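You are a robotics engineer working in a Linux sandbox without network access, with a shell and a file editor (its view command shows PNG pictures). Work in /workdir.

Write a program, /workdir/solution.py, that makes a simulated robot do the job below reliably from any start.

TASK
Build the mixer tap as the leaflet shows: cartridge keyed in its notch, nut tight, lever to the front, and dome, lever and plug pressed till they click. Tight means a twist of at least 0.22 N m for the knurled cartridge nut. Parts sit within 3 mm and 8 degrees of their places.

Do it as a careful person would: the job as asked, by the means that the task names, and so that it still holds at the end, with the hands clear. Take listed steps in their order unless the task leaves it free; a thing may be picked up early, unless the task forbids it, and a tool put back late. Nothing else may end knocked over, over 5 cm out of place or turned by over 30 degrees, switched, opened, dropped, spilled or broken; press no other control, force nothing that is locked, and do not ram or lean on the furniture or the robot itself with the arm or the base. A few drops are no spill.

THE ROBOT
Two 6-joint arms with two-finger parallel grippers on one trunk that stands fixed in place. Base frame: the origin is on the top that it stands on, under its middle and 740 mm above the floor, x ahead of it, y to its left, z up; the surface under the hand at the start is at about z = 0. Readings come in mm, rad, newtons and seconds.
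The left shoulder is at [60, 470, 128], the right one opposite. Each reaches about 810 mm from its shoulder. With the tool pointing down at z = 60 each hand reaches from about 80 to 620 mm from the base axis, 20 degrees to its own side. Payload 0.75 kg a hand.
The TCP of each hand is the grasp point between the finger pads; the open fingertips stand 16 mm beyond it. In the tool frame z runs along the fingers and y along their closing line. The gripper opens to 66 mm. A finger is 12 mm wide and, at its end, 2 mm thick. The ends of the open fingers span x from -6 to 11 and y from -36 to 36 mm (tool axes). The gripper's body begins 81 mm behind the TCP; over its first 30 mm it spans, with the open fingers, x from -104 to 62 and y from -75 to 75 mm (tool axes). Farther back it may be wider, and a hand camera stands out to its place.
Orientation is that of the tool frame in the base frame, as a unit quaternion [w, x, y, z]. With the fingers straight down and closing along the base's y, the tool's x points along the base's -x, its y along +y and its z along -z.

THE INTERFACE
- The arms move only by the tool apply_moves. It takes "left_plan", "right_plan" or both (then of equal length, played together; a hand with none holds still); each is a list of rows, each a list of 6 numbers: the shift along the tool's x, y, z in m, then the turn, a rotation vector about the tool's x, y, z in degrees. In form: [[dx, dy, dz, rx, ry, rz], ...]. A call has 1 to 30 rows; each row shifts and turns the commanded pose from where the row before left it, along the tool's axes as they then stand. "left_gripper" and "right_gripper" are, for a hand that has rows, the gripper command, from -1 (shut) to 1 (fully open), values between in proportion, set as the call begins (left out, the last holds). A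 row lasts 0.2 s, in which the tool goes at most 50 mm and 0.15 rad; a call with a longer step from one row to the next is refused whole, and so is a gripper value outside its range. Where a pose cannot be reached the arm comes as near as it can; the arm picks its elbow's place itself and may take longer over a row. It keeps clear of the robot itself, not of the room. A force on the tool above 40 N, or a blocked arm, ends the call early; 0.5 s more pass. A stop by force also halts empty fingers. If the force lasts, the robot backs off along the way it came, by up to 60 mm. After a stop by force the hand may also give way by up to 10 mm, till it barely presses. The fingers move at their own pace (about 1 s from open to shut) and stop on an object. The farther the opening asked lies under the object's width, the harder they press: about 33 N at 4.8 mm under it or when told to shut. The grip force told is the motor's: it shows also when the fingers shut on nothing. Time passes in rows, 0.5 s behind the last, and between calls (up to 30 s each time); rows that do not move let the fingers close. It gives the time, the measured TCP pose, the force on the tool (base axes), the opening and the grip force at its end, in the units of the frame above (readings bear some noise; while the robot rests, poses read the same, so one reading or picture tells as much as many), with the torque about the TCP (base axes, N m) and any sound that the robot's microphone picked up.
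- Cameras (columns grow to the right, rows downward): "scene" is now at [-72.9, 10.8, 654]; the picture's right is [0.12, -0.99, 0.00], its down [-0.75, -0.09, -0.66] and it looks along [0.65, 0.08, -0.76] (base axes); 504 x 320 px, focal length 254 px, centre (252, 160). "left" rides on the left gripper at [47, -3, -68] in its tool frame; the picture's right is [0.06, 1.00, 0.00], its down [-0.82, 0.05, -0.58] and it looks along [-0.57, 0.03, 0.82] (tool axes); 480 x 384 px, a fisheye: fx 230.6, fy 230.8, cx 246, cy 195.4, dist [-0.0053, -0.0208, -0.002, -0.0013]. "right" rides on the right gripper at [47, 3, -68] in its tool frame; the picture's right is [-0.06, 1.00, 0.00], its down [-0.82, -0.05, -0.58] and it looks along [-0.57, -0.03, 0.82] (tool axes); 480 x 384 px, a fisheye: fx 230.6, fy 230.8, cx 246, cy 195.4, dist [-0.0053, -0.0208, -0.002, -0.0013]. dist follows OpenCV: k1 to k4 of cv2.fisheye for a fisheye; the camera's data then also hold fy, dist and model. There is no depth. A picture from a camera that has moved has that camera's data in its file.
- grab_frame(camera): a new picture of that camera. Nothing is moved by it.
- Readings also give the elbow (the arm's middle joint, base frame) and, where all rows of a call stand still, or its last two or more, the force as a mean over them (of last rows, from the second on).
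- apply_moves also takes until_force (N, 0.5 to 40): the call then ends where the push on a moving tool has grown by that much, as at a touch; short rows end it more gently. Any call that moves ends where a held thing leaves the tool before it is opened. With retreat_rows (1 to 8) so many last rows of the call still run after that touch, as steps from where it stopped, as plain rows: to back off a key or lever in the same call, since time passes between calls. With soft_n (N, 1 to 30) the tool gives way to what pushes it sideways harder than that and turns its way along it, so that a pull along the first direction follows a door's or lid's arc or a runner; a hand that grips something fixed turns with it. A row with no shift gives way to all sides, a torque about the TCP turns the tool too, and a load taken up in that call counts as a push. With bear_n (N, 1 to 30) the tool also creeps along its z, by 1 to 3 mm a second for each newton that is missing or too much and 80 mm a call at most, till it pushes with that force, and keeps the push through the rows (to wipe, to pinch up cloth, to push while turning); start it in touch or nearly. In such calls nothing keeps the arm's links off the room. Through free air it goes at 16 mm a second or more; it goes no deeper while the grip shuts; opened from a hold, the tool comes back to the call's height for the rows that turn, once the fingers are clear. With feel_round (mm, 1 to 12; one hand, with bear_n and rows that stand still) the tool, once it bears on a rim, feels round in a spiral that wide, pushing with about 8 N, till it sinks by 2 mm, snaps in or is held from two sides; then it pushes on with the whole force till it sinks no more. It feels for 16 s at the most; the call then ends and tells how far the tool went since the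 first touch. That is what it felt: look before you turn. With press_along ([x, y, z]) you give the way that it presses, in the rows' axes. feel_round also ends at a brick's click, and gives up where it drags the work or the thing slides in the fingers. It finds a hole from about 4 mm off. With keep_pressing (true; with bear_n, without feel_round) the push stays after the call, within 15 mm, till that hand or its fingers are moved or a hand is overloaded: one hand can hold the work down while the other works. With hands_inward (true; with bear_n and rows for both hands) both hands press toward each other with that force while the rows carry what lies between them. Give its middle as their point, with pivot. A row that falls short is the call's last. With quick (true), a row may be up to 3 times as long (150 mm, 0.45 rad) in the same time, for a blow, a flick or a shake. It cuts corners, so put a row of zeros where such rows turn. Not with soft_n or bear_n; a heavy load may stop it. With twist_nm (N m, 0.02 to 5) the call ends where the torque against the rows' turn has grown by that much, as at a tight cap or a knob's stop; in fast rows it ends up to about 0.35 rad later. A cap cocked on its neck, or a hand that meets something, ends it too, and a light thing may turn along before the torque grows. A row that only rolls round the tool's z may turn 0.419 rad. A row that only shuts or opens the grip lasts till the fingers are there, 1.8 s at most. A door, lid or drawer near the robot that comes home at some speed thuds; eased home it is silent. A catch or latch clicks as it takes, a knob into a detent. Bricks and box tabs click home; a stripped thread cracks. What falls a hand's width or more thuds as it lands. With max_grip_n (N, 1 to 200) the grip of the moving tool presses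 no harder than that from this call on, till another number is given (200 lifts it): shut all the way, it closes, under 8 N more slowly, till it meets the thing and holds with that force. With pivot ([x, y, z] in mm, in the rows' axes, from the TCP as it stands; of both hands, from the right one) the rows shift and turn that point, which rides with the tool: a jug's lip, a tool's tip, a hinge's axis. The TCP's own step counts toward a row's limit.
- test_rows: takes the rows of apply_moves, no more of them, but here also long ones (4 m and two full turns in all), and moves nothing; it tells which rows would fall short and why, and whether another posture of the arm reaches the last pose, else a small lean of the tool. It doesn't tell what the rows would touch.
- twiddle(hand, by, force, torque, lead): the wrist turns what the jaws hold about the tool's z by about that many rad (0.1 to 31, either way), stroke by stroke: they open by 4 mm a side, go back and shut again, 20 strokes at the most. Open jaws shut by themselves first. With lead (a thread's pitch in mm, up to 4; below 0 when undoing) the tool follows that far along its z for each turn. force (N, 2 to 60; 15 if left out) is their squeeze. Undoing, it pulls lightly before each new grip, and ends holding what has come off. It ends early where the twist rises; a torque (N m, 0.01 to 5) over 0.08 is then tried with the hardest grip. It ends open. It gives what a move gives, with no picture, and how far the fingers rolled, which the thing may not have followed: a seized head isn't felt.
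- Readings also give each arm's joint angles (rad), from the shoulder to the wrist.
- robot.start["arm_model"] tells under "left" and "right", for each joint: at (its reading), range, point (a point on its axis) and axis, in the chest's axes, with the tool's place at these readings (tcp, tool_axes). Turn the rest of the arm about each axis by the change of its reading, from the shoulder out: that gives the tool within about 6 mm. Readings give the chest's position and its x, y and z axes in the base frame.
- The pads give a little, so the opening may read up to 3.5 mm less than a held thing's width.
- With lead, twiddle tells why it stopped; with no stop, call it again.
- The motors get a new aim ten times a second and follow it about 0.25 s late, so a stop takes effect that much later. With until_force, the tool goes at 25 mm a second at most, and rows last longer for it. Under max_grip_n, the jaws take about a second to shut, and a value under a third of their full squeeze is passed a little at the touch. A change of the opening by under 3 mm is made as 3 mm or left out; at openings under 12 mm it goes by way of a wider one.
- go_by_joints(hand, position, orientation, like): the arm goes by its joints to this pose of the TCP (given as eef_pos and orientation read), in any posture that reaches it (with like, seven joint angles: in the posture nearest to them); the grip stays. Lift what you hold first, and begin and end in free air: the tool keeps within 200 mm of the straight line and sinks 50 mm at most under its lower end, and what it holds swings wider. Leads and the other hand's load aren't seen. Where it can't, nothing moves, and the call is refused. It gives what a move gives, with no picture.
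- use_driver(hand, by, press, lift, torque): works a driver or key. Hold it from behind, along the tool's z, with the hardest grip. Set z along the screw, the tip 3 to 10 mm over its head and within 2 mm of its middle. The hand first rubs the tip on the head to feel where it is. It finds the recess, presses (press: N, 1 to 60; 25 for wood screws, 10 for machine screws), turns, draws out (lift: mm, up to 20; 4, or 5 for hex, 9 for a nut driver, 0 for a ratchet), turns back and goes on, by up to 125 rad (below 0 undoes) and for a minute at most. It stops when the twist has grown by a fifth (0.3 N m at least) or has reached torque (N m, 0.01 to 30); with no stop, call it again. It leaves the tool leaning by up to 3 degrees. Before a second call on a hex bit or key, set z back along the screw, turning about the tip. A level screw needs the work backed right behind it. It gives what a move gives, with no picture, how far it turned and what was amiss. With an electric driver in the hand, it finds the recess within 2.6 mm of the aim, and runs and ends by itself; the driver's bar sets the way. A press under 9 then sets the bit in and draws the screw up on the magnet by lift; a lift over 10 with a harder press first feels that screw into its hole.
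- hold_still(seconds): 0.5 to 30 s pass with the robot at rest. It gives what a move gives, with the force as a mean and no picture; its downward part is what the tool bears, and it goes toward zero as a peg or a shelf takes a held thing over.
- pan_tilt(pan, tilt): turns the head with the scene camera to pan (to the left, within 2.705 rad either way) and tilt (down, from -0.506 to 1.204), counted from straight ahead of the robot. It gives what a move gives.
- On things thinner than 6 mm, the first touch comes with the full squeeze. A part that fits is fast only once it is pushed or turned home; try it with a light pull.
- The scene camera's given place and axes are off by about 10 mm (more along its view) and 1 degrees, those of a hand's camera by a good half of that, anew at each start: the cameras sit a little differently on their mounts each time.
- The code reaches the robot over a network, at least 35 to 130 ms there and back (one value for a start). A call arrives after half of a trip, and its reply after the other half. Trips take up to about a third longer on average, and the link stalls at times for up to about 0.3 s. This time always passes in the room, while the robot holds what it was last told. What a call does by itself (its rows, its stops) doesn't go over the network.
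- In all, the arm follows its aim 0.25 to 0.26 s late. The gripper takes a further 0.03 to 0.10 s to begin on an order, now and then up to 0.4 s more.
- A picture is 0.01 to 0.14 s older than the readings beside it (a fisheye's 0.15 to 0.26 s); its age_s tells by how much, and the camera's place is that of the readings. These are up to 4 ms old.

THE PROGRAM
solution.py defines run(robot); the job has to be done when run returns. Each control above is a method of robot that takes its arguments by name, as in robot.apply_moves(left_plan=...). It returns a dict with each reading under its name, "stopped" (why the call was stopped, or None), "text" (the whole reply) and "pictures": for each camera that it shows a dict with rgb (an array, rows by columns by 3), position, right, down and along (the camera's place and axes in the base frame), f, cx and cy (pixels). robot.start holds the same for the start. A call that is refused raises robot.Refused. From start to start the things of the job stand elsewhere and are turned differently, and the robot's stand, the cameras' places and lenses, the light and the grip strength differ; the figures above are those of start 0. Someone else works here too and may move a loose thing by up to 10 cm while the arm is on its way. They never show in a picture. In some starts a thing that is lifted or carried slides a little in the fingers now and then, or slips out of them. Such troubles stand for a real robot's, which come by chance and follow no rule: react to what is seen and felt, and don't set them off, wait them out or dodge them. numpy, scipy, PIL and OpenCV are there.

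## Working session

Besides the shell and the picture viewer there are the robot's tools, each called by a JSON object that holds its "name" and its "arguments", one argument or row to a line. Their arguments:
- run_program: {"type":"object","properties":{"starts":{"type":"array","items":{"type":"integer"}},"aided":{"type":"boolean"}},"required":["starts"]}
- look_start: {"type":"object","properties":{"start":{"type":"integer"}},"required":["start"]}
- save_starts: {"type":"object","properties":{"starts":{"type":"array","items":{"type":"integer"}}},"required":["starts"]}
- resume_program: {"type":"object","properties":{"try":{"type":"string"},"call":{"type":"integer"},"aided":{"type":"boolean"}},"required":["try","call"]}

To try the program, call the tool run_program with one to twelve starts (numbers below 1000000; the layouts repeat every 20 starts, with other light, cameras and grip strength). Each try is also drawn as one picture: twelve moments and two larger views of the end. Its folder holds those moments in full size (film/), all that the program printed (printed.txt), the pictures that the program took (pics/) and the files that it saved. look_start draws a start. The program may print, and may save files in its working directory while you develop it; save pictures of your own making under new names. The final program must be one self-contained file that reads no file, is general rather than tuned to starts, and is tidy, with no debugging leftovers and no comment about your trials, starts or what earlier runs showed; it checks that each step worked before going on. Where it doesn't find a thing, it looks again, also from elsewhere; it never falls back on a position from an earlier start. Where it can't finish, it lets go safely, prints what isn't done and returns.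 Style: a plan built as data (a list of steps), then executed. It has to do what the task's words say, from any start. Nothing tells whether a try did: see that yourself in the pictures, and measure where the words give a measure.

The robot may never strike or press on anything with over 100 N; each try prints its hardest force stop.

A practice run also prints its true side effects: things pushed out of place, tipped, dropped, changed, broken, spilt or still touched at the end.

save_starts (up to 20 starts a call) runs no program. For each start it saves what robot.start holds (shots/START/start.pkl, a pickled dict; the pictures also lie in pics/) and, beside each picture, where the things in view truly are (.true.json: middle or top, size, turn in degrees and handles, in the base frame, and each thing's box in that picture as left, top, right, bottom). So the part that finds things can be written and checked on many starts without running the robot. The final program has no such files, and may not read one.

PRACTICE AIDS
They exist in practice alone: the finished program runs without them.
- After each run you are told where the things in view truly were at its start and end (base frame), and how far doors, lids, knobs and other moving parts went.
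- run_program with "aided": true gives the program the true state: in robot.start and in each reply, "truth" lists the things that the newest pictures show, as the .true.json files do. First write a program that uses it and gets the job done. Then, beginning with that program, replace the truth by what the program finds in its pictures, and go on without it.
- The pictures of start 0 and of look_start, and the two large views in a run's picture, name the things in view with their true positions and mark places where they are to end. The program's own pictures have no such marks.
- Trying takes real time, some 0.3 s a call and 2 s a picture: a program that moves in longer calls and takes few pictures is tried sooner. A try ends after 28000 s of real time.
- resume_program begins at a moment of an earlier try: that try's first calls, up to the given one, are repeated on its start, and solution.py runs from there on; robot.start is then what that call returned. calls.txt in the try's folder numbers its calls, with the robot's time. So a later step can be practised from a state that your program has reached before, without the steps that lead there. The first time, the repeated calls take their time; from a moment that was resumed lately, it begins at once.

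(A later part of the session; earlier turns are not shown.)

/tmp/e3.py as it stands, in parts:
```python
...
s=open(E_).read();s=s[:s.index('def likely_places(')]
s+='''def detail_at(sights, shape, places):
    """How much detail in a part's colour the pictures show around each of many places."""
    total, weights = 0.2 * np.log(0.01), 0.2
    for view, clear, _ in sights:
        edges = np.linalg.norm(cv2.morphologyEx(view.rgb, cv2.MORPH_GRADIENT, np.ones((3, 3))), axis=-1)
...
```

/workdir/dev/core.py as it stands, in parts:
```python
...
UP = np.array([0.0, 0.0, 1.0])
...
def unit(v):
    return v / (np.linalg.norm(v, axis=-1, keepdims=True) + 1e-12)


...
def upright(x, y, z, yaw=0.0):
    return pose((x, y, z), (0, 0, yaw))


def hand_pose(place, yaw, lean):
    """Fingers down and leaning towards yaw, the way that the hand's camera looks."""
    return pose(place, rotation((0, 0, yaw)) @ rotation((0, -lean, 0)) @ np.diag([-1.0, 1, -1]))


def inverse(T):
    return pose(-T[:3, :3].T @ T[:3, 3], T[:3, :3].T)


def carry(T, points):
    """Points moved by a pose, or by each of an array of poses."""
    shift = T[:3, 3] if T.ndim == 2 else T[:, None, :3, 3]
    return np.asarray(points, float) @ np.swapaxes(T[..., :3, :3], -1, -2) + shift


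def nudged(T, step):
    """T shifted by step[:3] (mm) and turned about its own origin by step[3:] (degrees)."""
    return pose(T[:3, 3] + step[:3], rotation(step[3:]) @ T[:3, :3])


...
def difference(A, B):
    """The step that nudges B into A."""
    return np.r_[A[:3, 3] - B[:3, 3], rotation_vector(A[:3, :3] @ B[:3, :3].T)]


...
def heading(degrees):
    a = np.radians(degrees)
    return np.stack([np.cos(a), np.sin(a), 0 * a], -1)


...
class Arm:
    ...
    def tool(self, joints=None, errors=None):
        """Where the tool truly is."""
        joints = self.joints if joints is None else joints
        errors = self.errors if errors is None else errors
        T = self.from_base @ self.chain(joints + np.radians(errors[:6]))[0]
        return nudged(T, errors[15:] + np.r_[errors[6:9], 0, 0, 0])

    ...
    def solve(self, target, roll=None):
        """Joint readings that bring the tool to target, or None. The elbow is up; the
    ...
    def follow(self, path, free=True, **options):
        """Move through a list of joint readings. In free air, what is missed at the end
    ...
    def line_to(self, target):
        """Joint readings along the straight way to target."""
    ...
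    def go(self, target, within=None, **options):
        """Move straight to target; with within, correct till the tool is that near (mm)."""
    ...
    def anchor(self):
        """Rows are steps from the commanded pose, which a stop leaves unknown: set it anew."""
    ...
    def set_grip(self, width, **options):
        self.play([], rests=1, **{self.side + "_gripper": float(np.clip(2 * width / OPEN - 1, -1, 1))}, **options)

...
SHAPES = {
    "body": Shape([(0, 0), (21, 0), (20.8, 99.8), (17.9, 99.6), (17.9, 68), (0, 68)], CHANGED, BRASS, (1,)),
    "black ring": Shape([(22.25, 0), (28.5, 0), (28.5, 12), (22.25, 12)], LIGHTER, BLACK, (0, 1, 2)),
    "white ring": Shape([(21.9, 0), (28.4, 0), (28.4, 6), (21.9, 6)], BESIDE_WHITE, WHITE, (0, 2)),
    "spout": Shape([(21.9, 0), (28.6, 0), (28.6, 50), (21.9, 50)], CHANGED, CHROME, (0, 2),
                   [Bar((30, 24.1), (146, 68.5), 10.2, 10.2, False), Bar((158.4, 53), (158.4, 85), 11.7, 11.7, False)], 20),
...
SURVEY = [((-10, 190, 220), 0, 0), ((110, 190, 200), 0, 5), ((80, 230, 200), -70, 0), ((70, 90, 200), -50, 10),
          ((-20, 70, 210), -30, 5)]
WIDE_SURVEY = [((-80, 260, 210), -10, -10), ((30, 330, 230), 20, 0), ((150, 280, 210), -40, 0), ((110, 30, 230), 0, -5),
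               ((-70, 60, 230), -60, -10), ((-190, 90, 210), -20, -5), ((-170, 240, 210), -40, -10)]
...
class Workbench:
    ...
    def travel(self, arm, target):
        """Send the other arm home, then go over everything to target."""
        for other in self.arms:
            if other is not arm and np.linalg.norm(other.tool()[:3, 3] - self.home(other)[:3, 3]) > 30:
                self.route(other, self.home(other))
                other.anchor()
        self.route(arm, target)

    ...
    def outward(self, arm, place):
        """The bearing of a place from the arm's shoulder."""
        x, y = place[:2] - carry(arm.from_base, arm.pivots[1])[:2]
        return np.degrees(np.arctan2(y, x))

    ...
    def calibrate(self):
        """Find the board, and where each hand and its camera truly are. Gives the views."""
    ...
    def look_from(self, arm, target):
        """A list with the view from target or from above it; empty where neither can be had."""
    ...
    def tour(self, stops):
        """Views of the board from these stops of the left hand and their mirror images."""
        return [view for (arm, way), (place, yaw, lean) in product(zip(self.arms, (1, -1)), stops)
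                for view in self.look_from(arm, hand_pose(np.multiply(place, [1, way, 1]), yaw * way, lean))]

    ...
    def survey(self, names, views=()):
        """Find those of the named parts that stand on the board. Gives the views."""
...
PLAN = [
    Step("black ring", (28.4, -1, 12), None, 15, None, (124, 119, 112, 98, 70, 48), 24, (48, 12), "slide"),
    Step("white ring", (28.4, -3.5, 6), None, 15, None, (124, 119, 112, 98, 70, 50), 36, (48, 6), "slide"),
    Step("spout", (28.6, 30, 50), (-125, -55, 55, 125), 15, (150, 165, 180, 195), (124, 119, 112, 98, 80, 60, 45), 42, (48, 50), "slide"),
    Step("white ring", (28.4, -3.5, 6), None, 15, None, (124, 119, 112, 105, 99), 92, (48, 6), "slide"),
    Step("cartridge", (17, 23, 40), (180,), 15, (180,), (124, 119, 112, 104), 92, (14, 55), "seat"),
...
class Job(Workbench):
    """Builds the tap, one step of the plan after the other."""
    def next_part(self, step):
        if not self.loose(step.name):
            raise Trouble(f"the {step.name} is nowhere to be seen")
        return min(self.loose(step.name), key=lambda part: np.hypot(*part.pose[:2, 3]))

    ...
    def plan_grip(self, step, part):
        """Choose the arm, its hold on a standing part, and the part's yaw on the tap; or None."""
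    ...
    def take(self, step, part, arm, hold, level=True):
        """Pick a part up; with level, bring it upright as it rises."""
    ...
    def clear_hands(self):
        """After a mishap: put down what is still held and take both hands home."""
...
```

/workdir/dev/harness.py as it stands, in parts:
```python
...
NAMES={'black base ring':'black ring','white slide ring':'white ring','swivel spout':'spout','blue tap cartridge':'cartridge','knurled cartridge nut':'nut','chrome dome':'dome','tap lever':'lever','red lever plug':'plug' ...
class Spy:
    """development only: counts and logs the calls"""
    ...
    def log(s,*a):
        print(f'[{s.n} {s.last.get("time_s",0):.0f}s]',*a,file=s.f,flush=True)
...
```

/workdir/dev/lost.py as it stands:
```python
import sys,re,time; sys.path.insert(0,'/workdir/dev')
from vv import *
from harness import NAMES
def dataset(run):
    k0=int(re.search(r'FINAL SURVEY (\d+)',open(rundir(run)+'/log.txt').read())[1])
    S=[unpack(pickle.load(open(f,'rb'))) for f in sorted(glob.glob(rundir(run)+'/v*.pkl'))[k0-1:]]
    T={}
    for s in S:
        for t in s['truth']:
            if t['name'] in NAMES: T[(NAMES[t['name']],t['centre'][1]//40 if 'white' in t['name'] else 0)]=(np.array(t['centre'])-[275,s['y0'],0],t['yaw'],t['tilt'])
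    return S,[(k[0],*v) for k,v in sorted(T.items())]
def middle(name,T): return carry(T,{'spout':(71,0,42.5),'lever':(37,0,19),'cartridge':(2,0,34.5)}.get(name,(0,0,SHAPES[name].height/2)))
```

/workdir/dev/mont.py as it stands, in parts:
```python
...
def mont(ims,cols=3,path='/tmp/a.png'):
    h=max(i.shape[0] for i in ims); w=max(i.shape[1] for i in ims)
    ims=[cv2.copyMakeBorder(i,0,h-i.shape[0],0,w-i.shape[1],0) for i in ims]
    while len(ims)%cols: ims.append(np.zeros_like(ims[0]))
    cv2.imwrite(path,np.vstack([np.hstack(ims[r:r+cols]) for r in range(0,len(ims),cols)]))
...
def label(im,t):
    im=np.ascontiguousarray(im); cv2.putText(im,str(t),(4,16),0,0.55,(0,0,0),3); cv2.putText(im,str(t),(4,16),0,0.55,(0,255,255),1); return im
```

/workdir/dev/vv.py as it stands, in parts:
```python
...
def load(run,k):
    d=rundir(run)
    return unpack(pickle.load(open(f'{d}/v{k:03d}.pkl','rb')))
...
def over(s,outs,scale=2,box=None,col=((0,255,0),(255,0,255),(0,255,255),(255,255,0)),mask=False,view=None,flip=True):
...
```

```bash
cd /workdir; for s in 5 8; do echo == $s; grep -n "DROP\|TROUBLE\|study\|CHECK" runs/034_start$s/log.txt | cut -c1-200 | awk 'NR<=46'; done
```

```text
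== 5
33:[33 42s] CHECKPOINT step0 call 33
52:[52 74s] DROP black ring [-13.36  64.73 145.8 ]
54:[53 76s] TROUBLE black ring dropped on purpose
179:[131 226s]    study black ring 3 [-10.73  86.15  18.86] tilt 4 [ 0.31  3.55  0.26 24.03  0.26 18.55  0.26 18.78  0.24 14.72] | ERR [ 1.3  1.1 -6.1] tilt 15
187:[141 246s]    study black ring 3 [-28.04 -62.73  14.47] tilt 88 [ 0.21 91.82  0.19 88.35  0.16 92.1   0.14 64.47  0.14 68.01] | ERR [ -16.  -147.7  -10.5] tilt 15
195:[152 273s]    study black ring 3 [-152.38  377.25  -11.89] tilt 71 [ 0.3  70.91  0.24 99.22  0.19 69.81  0.17 52.83  0.17 89.47] | ERR [-140.4  292.2  -36.9] tilt 15
204:[166 299s]    study black ring 3 [ 23.83 -38.35  25.29] tilt 18 [ 0.25 17.88  0.24 15.7   0.23 24.78  0.22 18.41  0.2  36.45] | ERR [  35.8 -123.4    0.3] tilt 15
205:[166 299s] CHECKPOINT found1_9 call 166
206:[166 299s] TROUBLE black ring the black ring is nowhere to be seen
246:[208 375s]    study black ring 3 [-9.68 85.32 19.96] tilt 14 [ 0.33 20.89  0.31 20.49  0.3   2.1   0.27 38.26  0.24 22.37] | ERR [ 2.3  0.3 -5. ] tilt 15
254:[214 394s]    study black ring 3 [ 15.01  15.88 112.3 ] tilt 70 [ 0.24 69.59  0.2  67.43  0.18 26.69  0.16 45.61  0.16 26.32] | ERR [ 27.  -69.1  87.3] tilt 15
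292:[255 462s]    study black ring 3 [-10.    84.75  20.25] tilt 16 [ 0.33 21.66  0.32 14.01  0.27 18.58  0.24 12.16  0.24 19.53] | ERR [ 2.  -0.2 -4.7] tilt 15
354:[264 510s]    study black ring 3 [-22.79 -60.94   8.28] tilt 91 [ 0.25 91.16  0.23 88.77  0.22 73.32  0.16 68.94  0.15 42.85] | ERR [ -10.8 -145.9  -16.7] tilt 15
361:[271 526s]    study black ring 3 [  57.36 -299.58   17.73] tilt 69 [ 0.28 69.35  0.19 69.9   0.17 86.52  0.16 91.44  0.14 90.97] | ERR [  69.4 -384.6   -7.3] tilt 15
369:[281 549s]    study black ring 3 [-272.19   17.75   45.2 ] tilt 94 [ 0.32 92.96  0.32 87.09  0.3  65.96  0.28 64.9   0.26 91.23] | ERR [-260.2  -67.3   20.2] tilt 15
376:[289 562s]    study black ring 3 [-259.95    3.19   -1.67] tilt 69 [ 0.27 68.74  0.27 88.16  0.25 87.4   0.24 67.38  0.23 90.4 ] | ERR [-248.   -81.8  -26.7] tilt 15
377:[289 562s] CHECKPOINT found2_9 call 289
378:[289 562s] TROUBLE black ring the black ring is nowhere to be seen
418:[332 638s]    study black ring 3 [ 17.92  13.7  104.88] tilt 70 [ 0.22 68.86  0.2  28.69  0.18 25.07  0.17 45.08  0.16 88.54] | ERR [ 29.9 -71.3  79.9] tilt 15
510:[374 732s]    study black ring 3 [-9.77 85.28 19.42] tilt 13 [ 0.35 13.12  0.35 20.23  0.33 17.66  0.32  6.44  0.32 30.54] | ERR [ 2.2  0.3 -5.6] tilt 15
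517:[380 744s]    study black ring 3 [-249.61   -1.84   42.84] tilt 66 [ 0.29 66.17  0.28 65.56  0.26 91.23  0.25 69.93  0.25 49.03] | ERR [-237.6  -86.8   17.8] tilt 15
526:[394 768s]    study black ring 3 [  3.23 -55.98   2.63] tilt 71 [ 0.39 80.22  0.39 76.35  0.33 92.31  0.28 73.34  0.27 15.17] | ERR [  15.2 -141.   -22.4] tilt 15
527:[394 768s] CHECKPOINT found3_9 call 394
528:[394 768s] TROUBLE black ring there is no way to take the black ring
569:[440 849s]    study black ring 3 [-10.07  84.54  19.31] tilt 14 [ 0.34 21.82  0.33  0.82  0.27 39.34  0.24 30.69  0.23 23.96] | ERR [ 1.9 -0.5 -5.7] tilt 15
577:[446 869s]    study black ring 3 [ 14.86  15.26 111.72] tilt 69 [ 0.24 69.23  0.21 31.81  0.2  25.54  0.17 48.5   0.17 67.72] | ERR [ 26.9 -69.7  86.7] tilt 15
620:[489 944s]    study black ring 3 [-12.06  85.48  24.48] tilt 14 [ 0.45 14.33  0.36  8.75  0.35 16.43  0.33 20.54  0.25 38.16] | ERR [-0.1  0.5 -0.5] tilt 15
621:[489 944s] CHECKPOINT found4_9 call 489
656:[521 982s] CHECKPOINT step1 call 521
674:[537 999s] DROP white ring [ 35.2  122.4  145.69]
676:[538 1000s] TROUBLE white ring dropped on purpose
715:[582 1070s]    study white ring 3 [ 37.72 124.51  14.91] tilt 0 [0.63 0.42 0.63 0.48 0.62 0.46 0.62 0.46 0.62 0.35] | ERR [-0.3  0.5 -0.1] tilt 0
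716:[582 1070s] CHECKPOINT found1_8 call 582
764:[633 1126s] TROUBLE white ring the white ring does not sit in its place
803:[677 1196s]    study white ring 3 [ 1.12  0.89 37.27] tilt 13 [ 0.51 13.43  0.5   8.57  0.46  4.13  0.37 28.46  0.35 29.38] | ERR [ 1.1  0.9 -1.7] tilt 0
804:[677 1196s] CHECKPOINT found2_8 call 677
840:[713 1240s] CHECKPOINT step2 call 713
863:[735 1268s] DROP spout [ 77.68  57.31 145.82]
865:[736 1270s] TROUBLE spout dropped on purpose
990:[812 1428s]    study spout 3 [-25.88 -25.51   8.74] tilt 133 [  0.25  90.44   0.23  86.65   0.2  115.03   0.17  85.21   0.16  96.74] | ERR [ -61.9 -106.8  -87.8] tilt 90 dyaw -71
998:[821 1458s]    study spout 3 [23.77 36.11 21.36] tilt 107 [  0.32 107.22   0.24  66.01   0.21  93.69   0.2  140.2    0.19  88.79] | ERR [-14.2 -88.2 -84.3] tilt 90 dyaw -174
1005:[828 1479s]    study spout 3 [95.17 70.35 42.18] tilt 68 [  0.24  68.23   0.22 162.02   0.22 176.04   0.21 159.13   0.19 108.51] | ERR [ 97.9 -46.3 -48.7] tilt 90 dyaw -143
1012:[834 1500s]    study spout 3 [98.9  69.11 41.7 ] tilt 22 [  0.24  21.82   0.22 155.46   0.21  38.71   0.19 109.53   0.19  24.79] | ERR [ 1.8 -0.8 -1.4] tilt 90 dyaw -14
1013:[834 1500s] CHECKPOINT found1_7 call 834
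1014:[834 1500s] TROUBLE spout the spout is nowhere to be seen
1055:[876 1591s]    study spout 3 [  0.24  22.08 123.5 ] tilt 69 [  0.25 114.52   0.19  63.26   0.19  65.7    0.13  96.08   0.12  84.37] | ERR [ -9.9 -67.9  30.5] tilt 90 dyaw -109
== 8
33:[33 42s] CHECKPOINT step0 call 33
52:[53 74s] DROP black ring [-11.82  56.2  145.8 ]
54:[54 76s] TROUBLE black ring dropped on purpose
93:[101 149s]    study black ring 3 [ 23.43 112.76  17.81] tilt 1 [ 0.63  1.46  0.35 28.61  0.33 28.41  0.33 21.29  0.33 24.4 ] | ERR [ 0.4 -0.2 -0.2] tilt 180
94:[101 149s] CHECKPOINT found1_9 call 101
128:[131 179s] CHECKPOINT step1 call 131
146:[147 196s] DROP white ring [ 23.29  79.94 145.64]
148:[148 198s] TROUBLE white ring dropped on purpose
186:[193 269s]    study white ring 3 [23.23 87.7  22.37] tilt 14 [ 0.63 14.26  0.63 14.05  0.63 14.33  0.63 14.18  0.59 15.94] | ERR [ 0.2 -0.3  0.4] tilt 14
187:[193 269s] CHECKPOINT found1_8 call 193
222:[225 304s] CHECKPOINT step2 call 225
244:[245 327s] DROP spout [  0.92   0.56 145.59]
245:[246 328s] TROUBLE spout dropped on purpose
370:[325 488s]    study spout 2 [238.03 240.97  14.68] tilt 114 [  0.35 115.71   0.31 103.87   0.31 132.5    0.28 158.91   0.26  68.49] | ERR [297.9 304.8 -91.4] tilt 106 dyaw 134
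378:[334 509s]    study spout 3 [-23.73 -41.17   9.13] tilt 90 [ 0.3  88.35  0.26 93.99  0.26 93.53  0.25 61.52  0.23 88.19] | ERR [ 39.2  53.7 -95.4] tilt 106 dyaw -153
382:[339 531s]    study spout 1 [244.92 129.24 -19.54] tilt 66 [  0.32  67.07   0.3  109.22   0.3  115.36   0.28  22.71   0.27 136.96] | ERR [ 279.6  249.8 -111.5] tilt 106 dyaw -40
383:[339 531s] CHECKPOINT found1_7 call 339
384:[339 531s] TROUBLE spout the spout is nowhere to be seen
424:[382 618s]    study spout 3 [-15.84   7.04 124.32] tilt 117 [  0.26 116.6    0.26  46.38   0.25  83.53   0.23  63.62   0.23 118.07] | ERR [55.3 16.6 71.7] tilt 106 dyaw 121
512:[419 705s]    study spout 1 [238.18 131.97  13.1 ] tilt 72 [  0.35  72.31   0.35  65.29   0.32  24.84   0.29 108.86   0.26  26.9 ] | ERR [275.  246.1 -83.7] tilt 106 dyaw -37
520:[428 723s]    study spout 3 [-77.94 -41.13  -3.05] tilt 89 [  0.23  86.38   0.21  95.46   0.19 113.78   0.19 112.4    0.19 137.71] | ERR [ 19.7  54.3 -89.4] tilt 106 dyaw -153
528:[440 755s]    study spout 3 [238.84 195.57  13.66] tilt 91 [  0.33 104.22   0.3   65.38   0.27 109.81   0.26  71.85   0.23  64.24] | ERR [304.7 274.9 -92.4] tilt 106 dyaw -50
529:[440 755s] CHECKPOINT found2_7 call 440
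530:[440 755s] TROUBLE spout the spout is nowhere to be seen
571:[482 836s]    study spout 3 [-22.39   9.39 126.96] tilt 105 [  0.26 112.77   0.25 117.45   0.22 132.39   0.21  63.98   0.21  86.07] | ERR [39.  88.6 19.9] tilt 106 dyaw -96
660:[523 929s]    study spout 2 [239.97 243.41   4.49] tilt 107 [  0.4  106.7    0.33 115.29   0.32 120.01   0.3   69.15   0.26  23.27] | ERR [ 298.   324.5 -103. ] tilt 106 dyaw -85
663:[526 938s]    study spout 1 [221.69 136.25  25.2 ] tilt 7 [  0.31 158.55   0.3   16.49   0.26 141.49   0.18  95.9    0.17 108.04] | ERR [261.6 143.9  11.5] tilt 106 dyaw 107
664:[526 938s] CHECKPOINT found3_7 call 526
665:[526 938s] TROUBLE spout the spout is nowhere to be seen
705:[568 1021s]    study spout 3 [ -9.98   2.58 108.38] tilt 93 [  0.24 117.59   0.24 116.79   0.23 131.62   0.22  45.28   0.14  92.43] | ERR [29.  69.4  1.7] tilt 106 dyaw -108
796:[608 1111s]    study spout 3 [-44.26 -75.02 -10.37] tilt 66 [  0.27  69.44   0.25 138.25   0.24  45.22   0.24 133.72   0.22  44.85] | ERR [ 24.9  62.2 -81.6] tilt 106 dyaw -96
800:[613 1130s]    study spout 1 [233.44 135.76  15.12] tilt 159 [  0.34 158.51   0.32 109.44   0.3   71.25   0.29 109.64   0.29  22.77] | ERR [283.3 272.4 -62.1] tilt 106 dyaw -64
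807:[621 1143s]    study spout 3 [236.74 198.19  20.23] tilt 106 [  0.34 105.68   0.29  83.67   0.28  66.63   0.27  73.28   0.23  64.26] | ERR [297.5 277.9 -86.9] tilt 106 dyaw -93
810:[624 1154s]    study spout 1 [212.54 131.25  13.95] tilt 47 [  0.35  17.24   0.31  66.43   0.3  120.2    0.3  161.48   0.3  138.23] | ERR [274.3 147.2 -59.2] tilt 106 dyaw 133
811:[624 1154s] CHECKPOINT found4_7 call 624
812:[624 1154s] TROUBLE spout the spout is nowhere to be seen
853:[667 1237s]    study spout 3 [-23.84  10.07 123.37] tilt 106 [  0.27 112.17   0.24 130.18   0.23 117.39   0.22  47.06   0.22  88.07] | ERR [33.5 89.3 15.8] tilt 106 dyaw -88
944:[710 1334s]    study spout 3 [214.84 243.6   32.82] tilt 107 [  0.27 106.67   0.26  90.79   0.25  66.26   0.23  71.32   0.22  98.46] | ERR [262.5 297.9 -71.7] tilt 106 dyaw 79
951:[719 1358s]    study spout 3 [232.49 200.1   41.45] tilt 66 [  0.29  65.61   0.27  86.68   0.27 108.26   0.24  93.57   0.23 112.62] | ERR [328.  265.1 -48.6] tilt 106 dyaw -179
956:[724 1370s]    study spout 2 [209.33 128.19  26.5 ] tilt 73 [  0.27 132.88   0.26  45.06   0.25  47.33   0.24 136.34   0.21  43.87] | ERR [285.5 166.4 -64.2] tilt 106 dyaw 168
957:[724 1370s] CHECKPOINT found5_7 call 724
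958:[724 1370s] TROUBLE spout the spout is nowhere to be seen
998:[766 1458s]    study spout 3 [-30.04  11.42 126.2 ] tilt 72 [  0.27 110.97   0.24 132.67   0.23  63.61   0.22  85.64   0.19  91.98] | ERR [25.7 23.5 58.3] tilt 106 dyaw 107
1090:[810 1557s]    study spout 3 [237.55 198.61  17.12] tilt 105 [  0.32 105.49   0.28  85.2    0.27  68.79   0.26  94.76   0.24  63.81] | ERR [304.4 276.9 -88.8] tilt 106 dyaw -107
1093:[813 1567s]    study spout 1 [218.41 138.41  26.49] tilt 17 [  0.35  16.78   0.32 158.45   0.3   42.95   0.29 140.3    0.26  42.32] | ERR [262.6 144.1   7.1] tilt 106 dyaw 108
1096:[815 1570s]    study spout 1 [244.3  124.74   2.9 ] tilt 107 [  0.39 107.23   0.39  73.8    0.35 158.78   0.3   68.7    0.29  71.49] | ERR [307.4 172.8 -97.8] tilt 106 dyaw 115
```

```bash
cd /workdir; cat dev/mont.py; grep -c "" runs/034_start5/log.txt; ls runs/034_start5 | grep -v "^v" ; ls runs/034_start5/pics | grep scene
```

```text
import cv2,numpy as np,pickle,sys
def mont(ims,cols=3,path='/tmp/a.png'):
    h=max(i.shape[0] for i in ims); w=max(i.shape[1] for i in ims)
    ims=[cv2.copyMakeBorder(i,0,h-i.shape[0],0,w-i.shape[1],0) for i in ims]
    while len(ims)%cols: ims.append(np.zeros_like(ims[0]))
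    cv2.imwrite(path,np.vstack([np.hstack(ims[r:r+cols]) for r in range(0,len(ims),cols)]))
def bgr(s): return np.ascontiguousarray(s['pic']['rgb'][...,::-1])
def label(im,t):
    im=np.ascontiguousarray(im); cv2.putText(im,str(t),(4,16),0,0.55,(0,0,0),3); cv2.putText(im,str(t),(4,16),0,0.55,(0,255,255),1); return im
1959
calls.txt
ck_found1_7.pkl
ck_found1_8.pkl
ck_found1_9.pkl
ck_found2_7.pkl
ck_found2_8.pkl
ck_found2_9.pkl
ck_found3_7.pkl
ck_found3_9.pkl
ck_found4_7.pkl
ck_found4_9.pkl
ck_found5_7.pkl
ck_found6_7.pkl
ck_found7_7.pkl
ck_step0.pkl
ck_step1.pkl
ck_step2.pkl
film
film.png
log.txt
pics
printed.txt
replies.txt
solution.py
000_scene.json
000_scene.png
```

```bash
cd /workdir; sed -n 1005,1013p runs/034_start5/log.txt | cut -c1-160; sed -n 416,424p runs/034_start8/log.txt | cut -c1-160;  sed -n 172,179p runs/034_start5/log.txt | cut -c1-160
```

```text
[828 1479s]    study spout 3 [95.17 70.35 42.18] tilt 68 [  0.24  68.23   0.22 162.02   0.22 176.04   0.21 159.13   0.19 108.51] | ERR [ 97.9 -46.3 -48.7] tilt 
[828 1479s] route left [109.64  88.46 124.06] room 17 top 124
[830 1493s] look 264 survey (67, 0.71) [-0.09  0.06 -0.02  0.09 -0.   -0.02]
[830 1493s] route left [ 69.5   87.26 124.06] room 35 top 124
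[832 1496s] look 265 survey (111, 0.83) [-0.04 -0.07  0.27 -0.05  0.07  0.02]
[832 1496s] route left [ 56.9   49.14 124.06] room 18 top 124
[834 1500s] look 266 survey (54, 0.7) [ 0.18 -0.12 -0.1  -0.   -0.08 -0.  ]
[834 1500s]    study spout 3 [98.9  69.11 41.7 ] tilt 22 [  0.24  21.82   0.22 155.46   0.21  38.71   0.19 109.53   0.19  24.79] | ERR [ 1.8 -0.8 -1.4] tilt 90 
[834 1500s] CHECKPOINT found1_7 call 834
[373 574s]    inspect spout [ 0.27 -0.06 39.13] tilt 0.3 yaw -163.8 215 0.33 [0.33 0.31 0.23 0.26 0.19 0.17 0.14 0.14 0.19] | ERR [-18.8  57.4  46.9] tilt 106 d
[373 574s] route right [ -40. -330.  260.] room 114 top 260
[375 606s] route left [ 24.79  24.89 242.19] room 102 top 242
[377 610s] look 117 survey (137, 0.79) [-0.26  0.05  0.01  0.03  0.12  0.28]
[377 610s] route left [-14.78  31.65 242.19] room 99 top 242
[379 614s] look 118 survey (142, 0.82) [-0.01  0.22 -0.01 -0.02 -0.05 -0.06]
[379 614s] route left [-34.68  -3.22 242.19] room 103 top 243
[382 618s] look 119 survey (194, 0.82) [-0.03  0.07 -0.06 -0.01  0.04 -0.07]
[382 618s]    study spout 3 [-15.84   7.04 124.32] tilt 117 [  0.26 116.6    0.26  46.38   0.25  83.53   0.23  63.62   0.23 118.07] | ERR [55.3 16.6 71.7] tilt 
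[122 177s] route right [ -40. -330.  260.] room 113 top 260
[124 211s] route left [ 12.17 111.72 119.98] room 114 top 260
[127 219s] look 41 survey (96, 0.88) [ 0.01  0.17  0.03 -0.   -0.1  -0.  ]
[127 219s] route left [-27.65 116.81 119.98] room 46 top 120
[129 222s] look 42 survey (59, 0.66) [ 0.18 -0.11 -0.04  0.05  0.04 -0.05]
[129 222s] route left [-46.06  81.13 139.98] room 25 top 140
[131 226s] look 43 survey (113, 0.69) [-0.12  0.04 -0.05 -0.08  0.03  0.01]
[131 226s]    study black ring 3 [-10.73  86.15  18.86] tilt 4 [ 0.31  3.55  0.26 24.03  0.26 18.55  0.26 18.78  0.24 14.72] | ERR [ 1.3  1.1 -6.1] tilt 15
```

```bash
cd /workdir; cat > /tmp/s.py <<'E'
import sys; sys.path.insert(0,'/workdir/dev')
from vv import *
ims=[]
for run,ks in (('034_start5',(264,265,266)),('034_start8',(117,118,119)),('034_start5',(41,42,43))):
    for k in ks: ims.append(label(over(load(run,k),[],1),k))
mont(ims)
E
python /tmp/s.py
```

```text
(no output)
```

View /tmp/a.png

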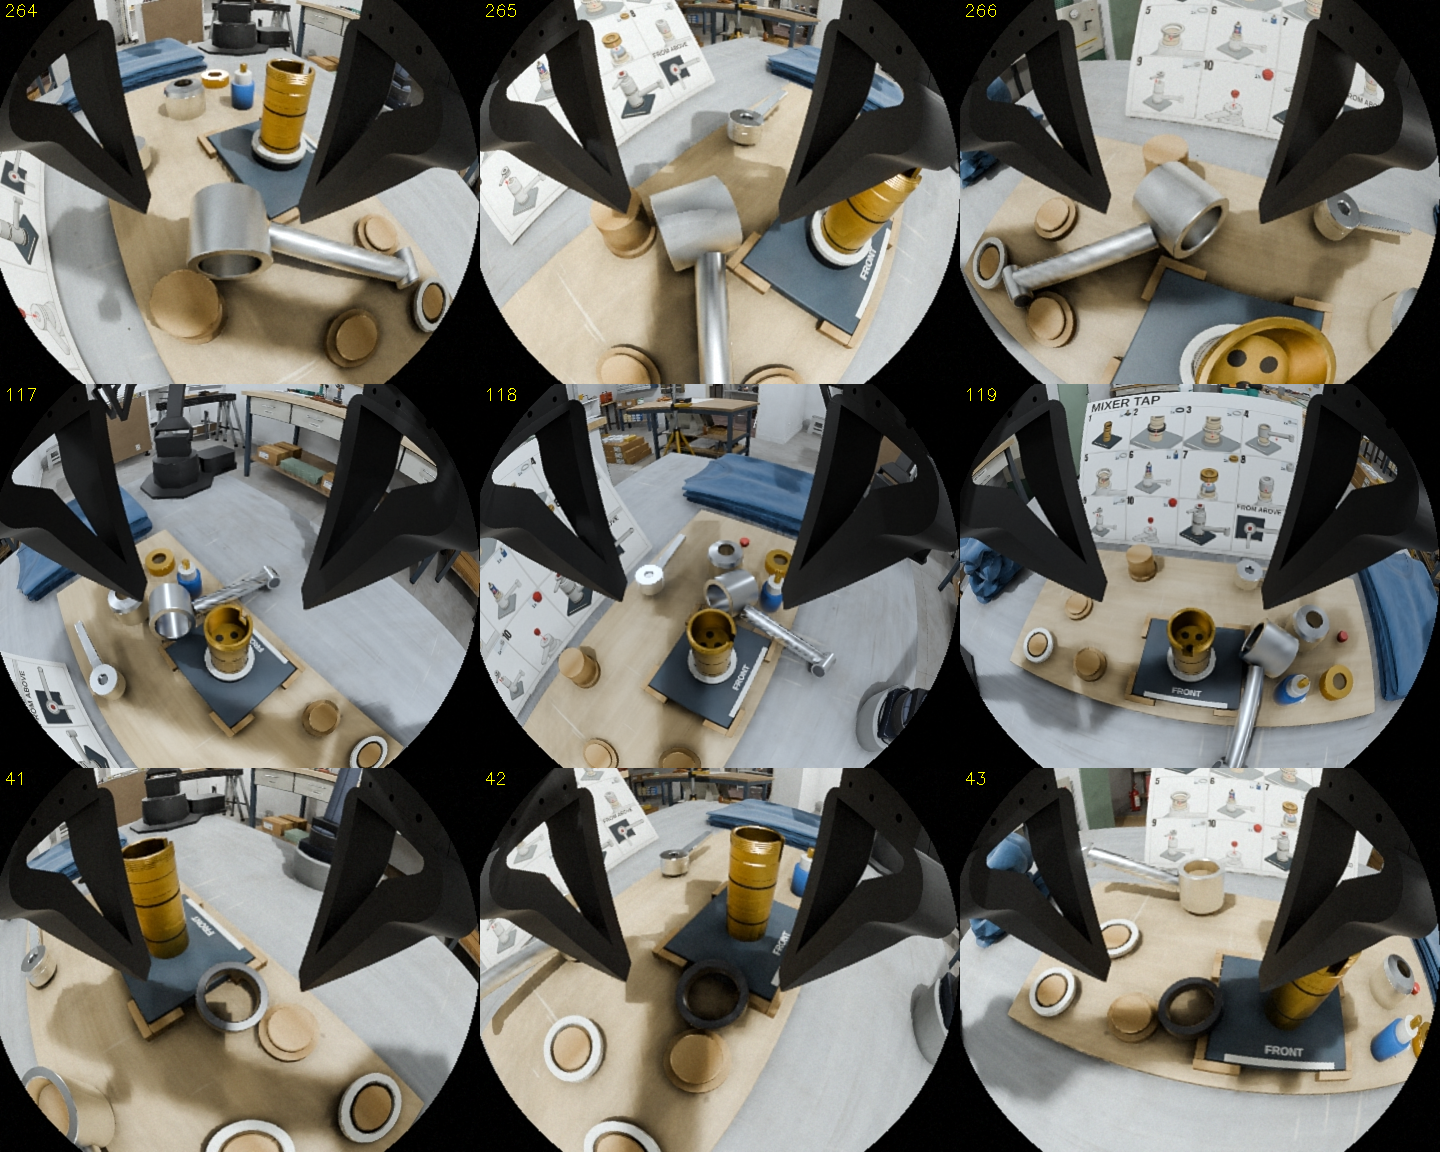

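```bash
cd /workdir; cat dev/exp_drop.py; cat > /tmp/s.py <<'E'
import sys; sys.path.insert(0,'/workdir/dev')
from lost import *
for r in range(4):
    S,T=dataset(f'033_start{r}')
    print(r,len(S),sum(s['view'].registered for s in S),[p[0] for p in S[0]['parts']])
    for t in T: print('  ',*t)
E
python /tmp/s.py
```

```text
from core import *
from harness import *
def run(robot):
    robot=Spy(robot);job=Job(robot);steps=list(PLAN)
    rng=np.random.default_rng(int(abs(robot.start['left_eef_pos'][0])*100))
    job.survey(steps,job.calibrate())
    for k in (8,7,6,5,4,2,0,1):
        step=PLAN[k]
        try:
            part=job.next_part(step)
            arm,end=job.take(step,part)
            a=arm.tool()@part.in_hand; b=upright(0,0,max(step.way[0]+22,146),end)
            f=rng.uniform(0.25,1.0)
            d=difference(b,a)
            mid=nudged(a,d*f);mid[2,3]=b[2,3]
            job.travel(arm,mid@inverse(part.in_hand))
            job.check_hold(arm)
            tilt=rng.choice([0,0,25,40]);az=rng.uniform(0,360)
            T=nudged(mid,np.r_[0,0,0,heading(az)*tilt])@inverse(part.in_hand)
            if arm.solve(T) is not None: arm.go(T)
            else: tilt=0
            robot.log('DROP',step.name,mid[:3,3],'tilt',tilt)
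            arm.load=None;job.parts.remove(part)
            T=nudged(arm.tool(),np.r_[unit(d[:3]*[1,1,0])*25,0,0,0,0][:6]+[0,0,10,0,0,0])
            arm.follow(arm.line_to(T),**{arm.side+'_gripper':1.0})
        except (Trouble,robot.Refused) as t:
            robot.log('TROUBLE',step.name,t)
            for arm in job.arms:
                if arm.load is not None:
                    job.parts.remove(arm.load);arm.load=None;arm.set_grip(66)
                arm.anchor()
    robot.log('FINAL SURVEY',robot.k+1)
    job.tour(SURVEY+WIDE_SURVEY)
0 18 18 ['body', 'white ring', 'cartridge', 'black ring']
   black ring [-30. 135.  26.] -90.0 0
   cartridge [ -31. -125.   47.] -55.0 0
   dome [ 102. -221.   41.] -139.0 90
   lever [-68.  63.  23.] 76.0 6
   nut [ -23. -131.   64.] -102.0 50
   plug [ -95. -158.    7.] -121.0 0
   spout [-27.  75.  40.] 152.0 29
   white ring [ 30. 104.  15.] -111.0 0
   white ring [-30. 230.  23.] -90.0 0
1 18 18 ['body', 'white ring']
   black ring [-22. 140.  26.] 126.0 163
   cartridge [ 152. -171.   29.] -22.0 90
   dome [  3.   3. 108.] -88.0 0
   lever [-78.   6.  26.] -76.0 158
   nut [-20. -82.  29.] 41.0 18
   plug [-69. -87.  21.] -3.0 90
   spout [ 80. 145.  37.] 68.0 20
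   white ring [  2. 113.  28.] -32.0 28
   white ring [-30. 230.  23.] -90.0 0
2 18 18 ['body', 'white ring', 'cartridge', 'black ring', 'dome']
   black ring [-14. 182.  36.] 9.0 136
   cartridge [-187. -129.   16.] -174.0 90
   dome [  79. -152.   35.] -99.0 0
   lever [-16. -82.  30.] 57.0 167
   nut [  26. -167.   22.] 86.0 0
   plug [-246. -333.    7.] -40.0 180
   spout [ 17. 151.  33.] 175.0 90
   white ring [ 28. 107.  15.] -141.0 0
   white ring [-30. 233.  23.] -107.0 0
3 18 18 ['body', 'white ring', 'cartridge']
   black ring [-30. 135.  26.] -90.0 0
   cartridge [ -41. -144.   47.] -79.0 0
   dome [-211.  -86.   24.] -131.0 175
   lever [ 26. -84.  30.] 130.0 174
   nut [ -30. -220.   22.] -90.0 0
   plug [-18. -79.  20.] 98.0 66
   spout [145. 177.  60.] 90.0 3
   white ring [ 55. 190.  23.] -90.0 0
   white ring [-30. 230.  23.] -90.0 0
```

```bash
cd /workdir; cat > dev/exp_drop2.py <<'E'
"""Practice only: drops every part once and records survey and close views of where they end."""
from core import *
from harness import *
def run(robot):
    robot=Spy(robot);job=Job(robot);steps=list(PLAN)
    rng=np.random.default_rng(int(abs(robot.start['left_eef_pos'][0])*100))
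    job.survey([s.name for s in steps],job.calibrate())
    job.clear_hands();robot.grab_frame(camera='scene')
    for k in (8,7,6,5,4,2,0,1):
        step=PLAN[k]
        try:
            part=job.next_part(step)
            arm,hold,end=job.plan_grip(step,part)
            job.take(step,part,arm,hold)
            a=arm.tool()@part.in_hand; b=upright(0,0,max(step.way[0]+22,146),end)
            d=difference(b,a)
            mid=nudged(a,d*rng.uniform(0.2,0.85));mid[2,3]=b[2,3]
            while arm.solve(mid@inverse(part.in_hand)) is None: mid=nudged(mid,difference(b,mid)*.3)
            job.travel(arm,mid@inverse(part.in_hand))
            tilt=rng.choice([0,15,25,40]);az=rng.uniform(0,360)
            T=nudged(mid,np.r_[0,0,0,heading(az)*tilt])@inverse(part.in_hand)
            if arm.solve(T) is not None: arm.go(T)
            else: tilt=0
            robot.log('DROP',step.name,mid[:3,3],'tilt',tilt)
            arm.load=None;job.parts.remove(part)
            T=nudged(arm.tool(),np.r_[unit(d[:3]*[1,1,0])*20,0,0,0]+[0,0,10,0,0,0])
            arm.follow(arm.line_to(T),**{arm.side+'_gripper':1.0})
        except (Trouble,robot.Refused,TypeError) as t:
            robot.log('TROUBLE',step.name,t)
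            for arm in job.arms:
                if arm.load is not None:
                    job.parts.remove(arm.load);arm.load=None;arm.lost=False;arm.set_grip(66)
                arm.anchor()
    job.clear_hands();robot.grab_frame(camera='scene')
    robot.log('FINAL SURVEY',robot.k+1)
    seen={}
    look=job.look
    def spy(arm,tag=''):
        v=look(arm,tag)
        for t in robot.truth:
            if t['name'] in NAMES: seen[(NAMES[t['name']],t['centre'][1]//40 if 'white' in t['name'] else 0)]=t
        return v
    job.look=spy
    job.tour(SURVEY+WIDE_SURVEY)
    for (name,_),t in list(seen.items()):
        if any(p.name==name and np.linalg.norm(p.middle()[:2]-np.array(t['centre'][:2])+[275,robot.y0])<5 and t['tilt']<2 for p in job.parts): continue
        middle=np.array(t['centre'])-[275,robot.y0,0]
        if name=='spout': middle=middle-71*heading(t['yaw'])
        if name=='lever': middle=middle-37*heading(t['yaw']-90)
        middle=middle+rng.uniform(-6,6,3)
        robot.log('STUDY',name,robot.k+1,middle.round().tolist())
        arm = min(job.arms, key=lambda arm: np.linalg.norm(middle - carry(arm.from_base, arm.pivots[1])))
        try:
            for yaw in job.outward(arm, middle) + np.array([-70, 0, 70]):
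                job.look_from(arm, hand_pose(middle + (70 + SHAPES[name].radius) * UP - 35 * heading(yaw), yaw, 5))
        except (Trouble,robot.Refused) as t: robot.log('TROUBLE',t)
    robot.log('STUDY','end',robot.k+1,[0,0,0])
E
printf "import sys; sys.path.insert(0,'/workdir/dev')\nfrom exp_drop2 import run\n" > solution.py
```

```text
(no output)
```

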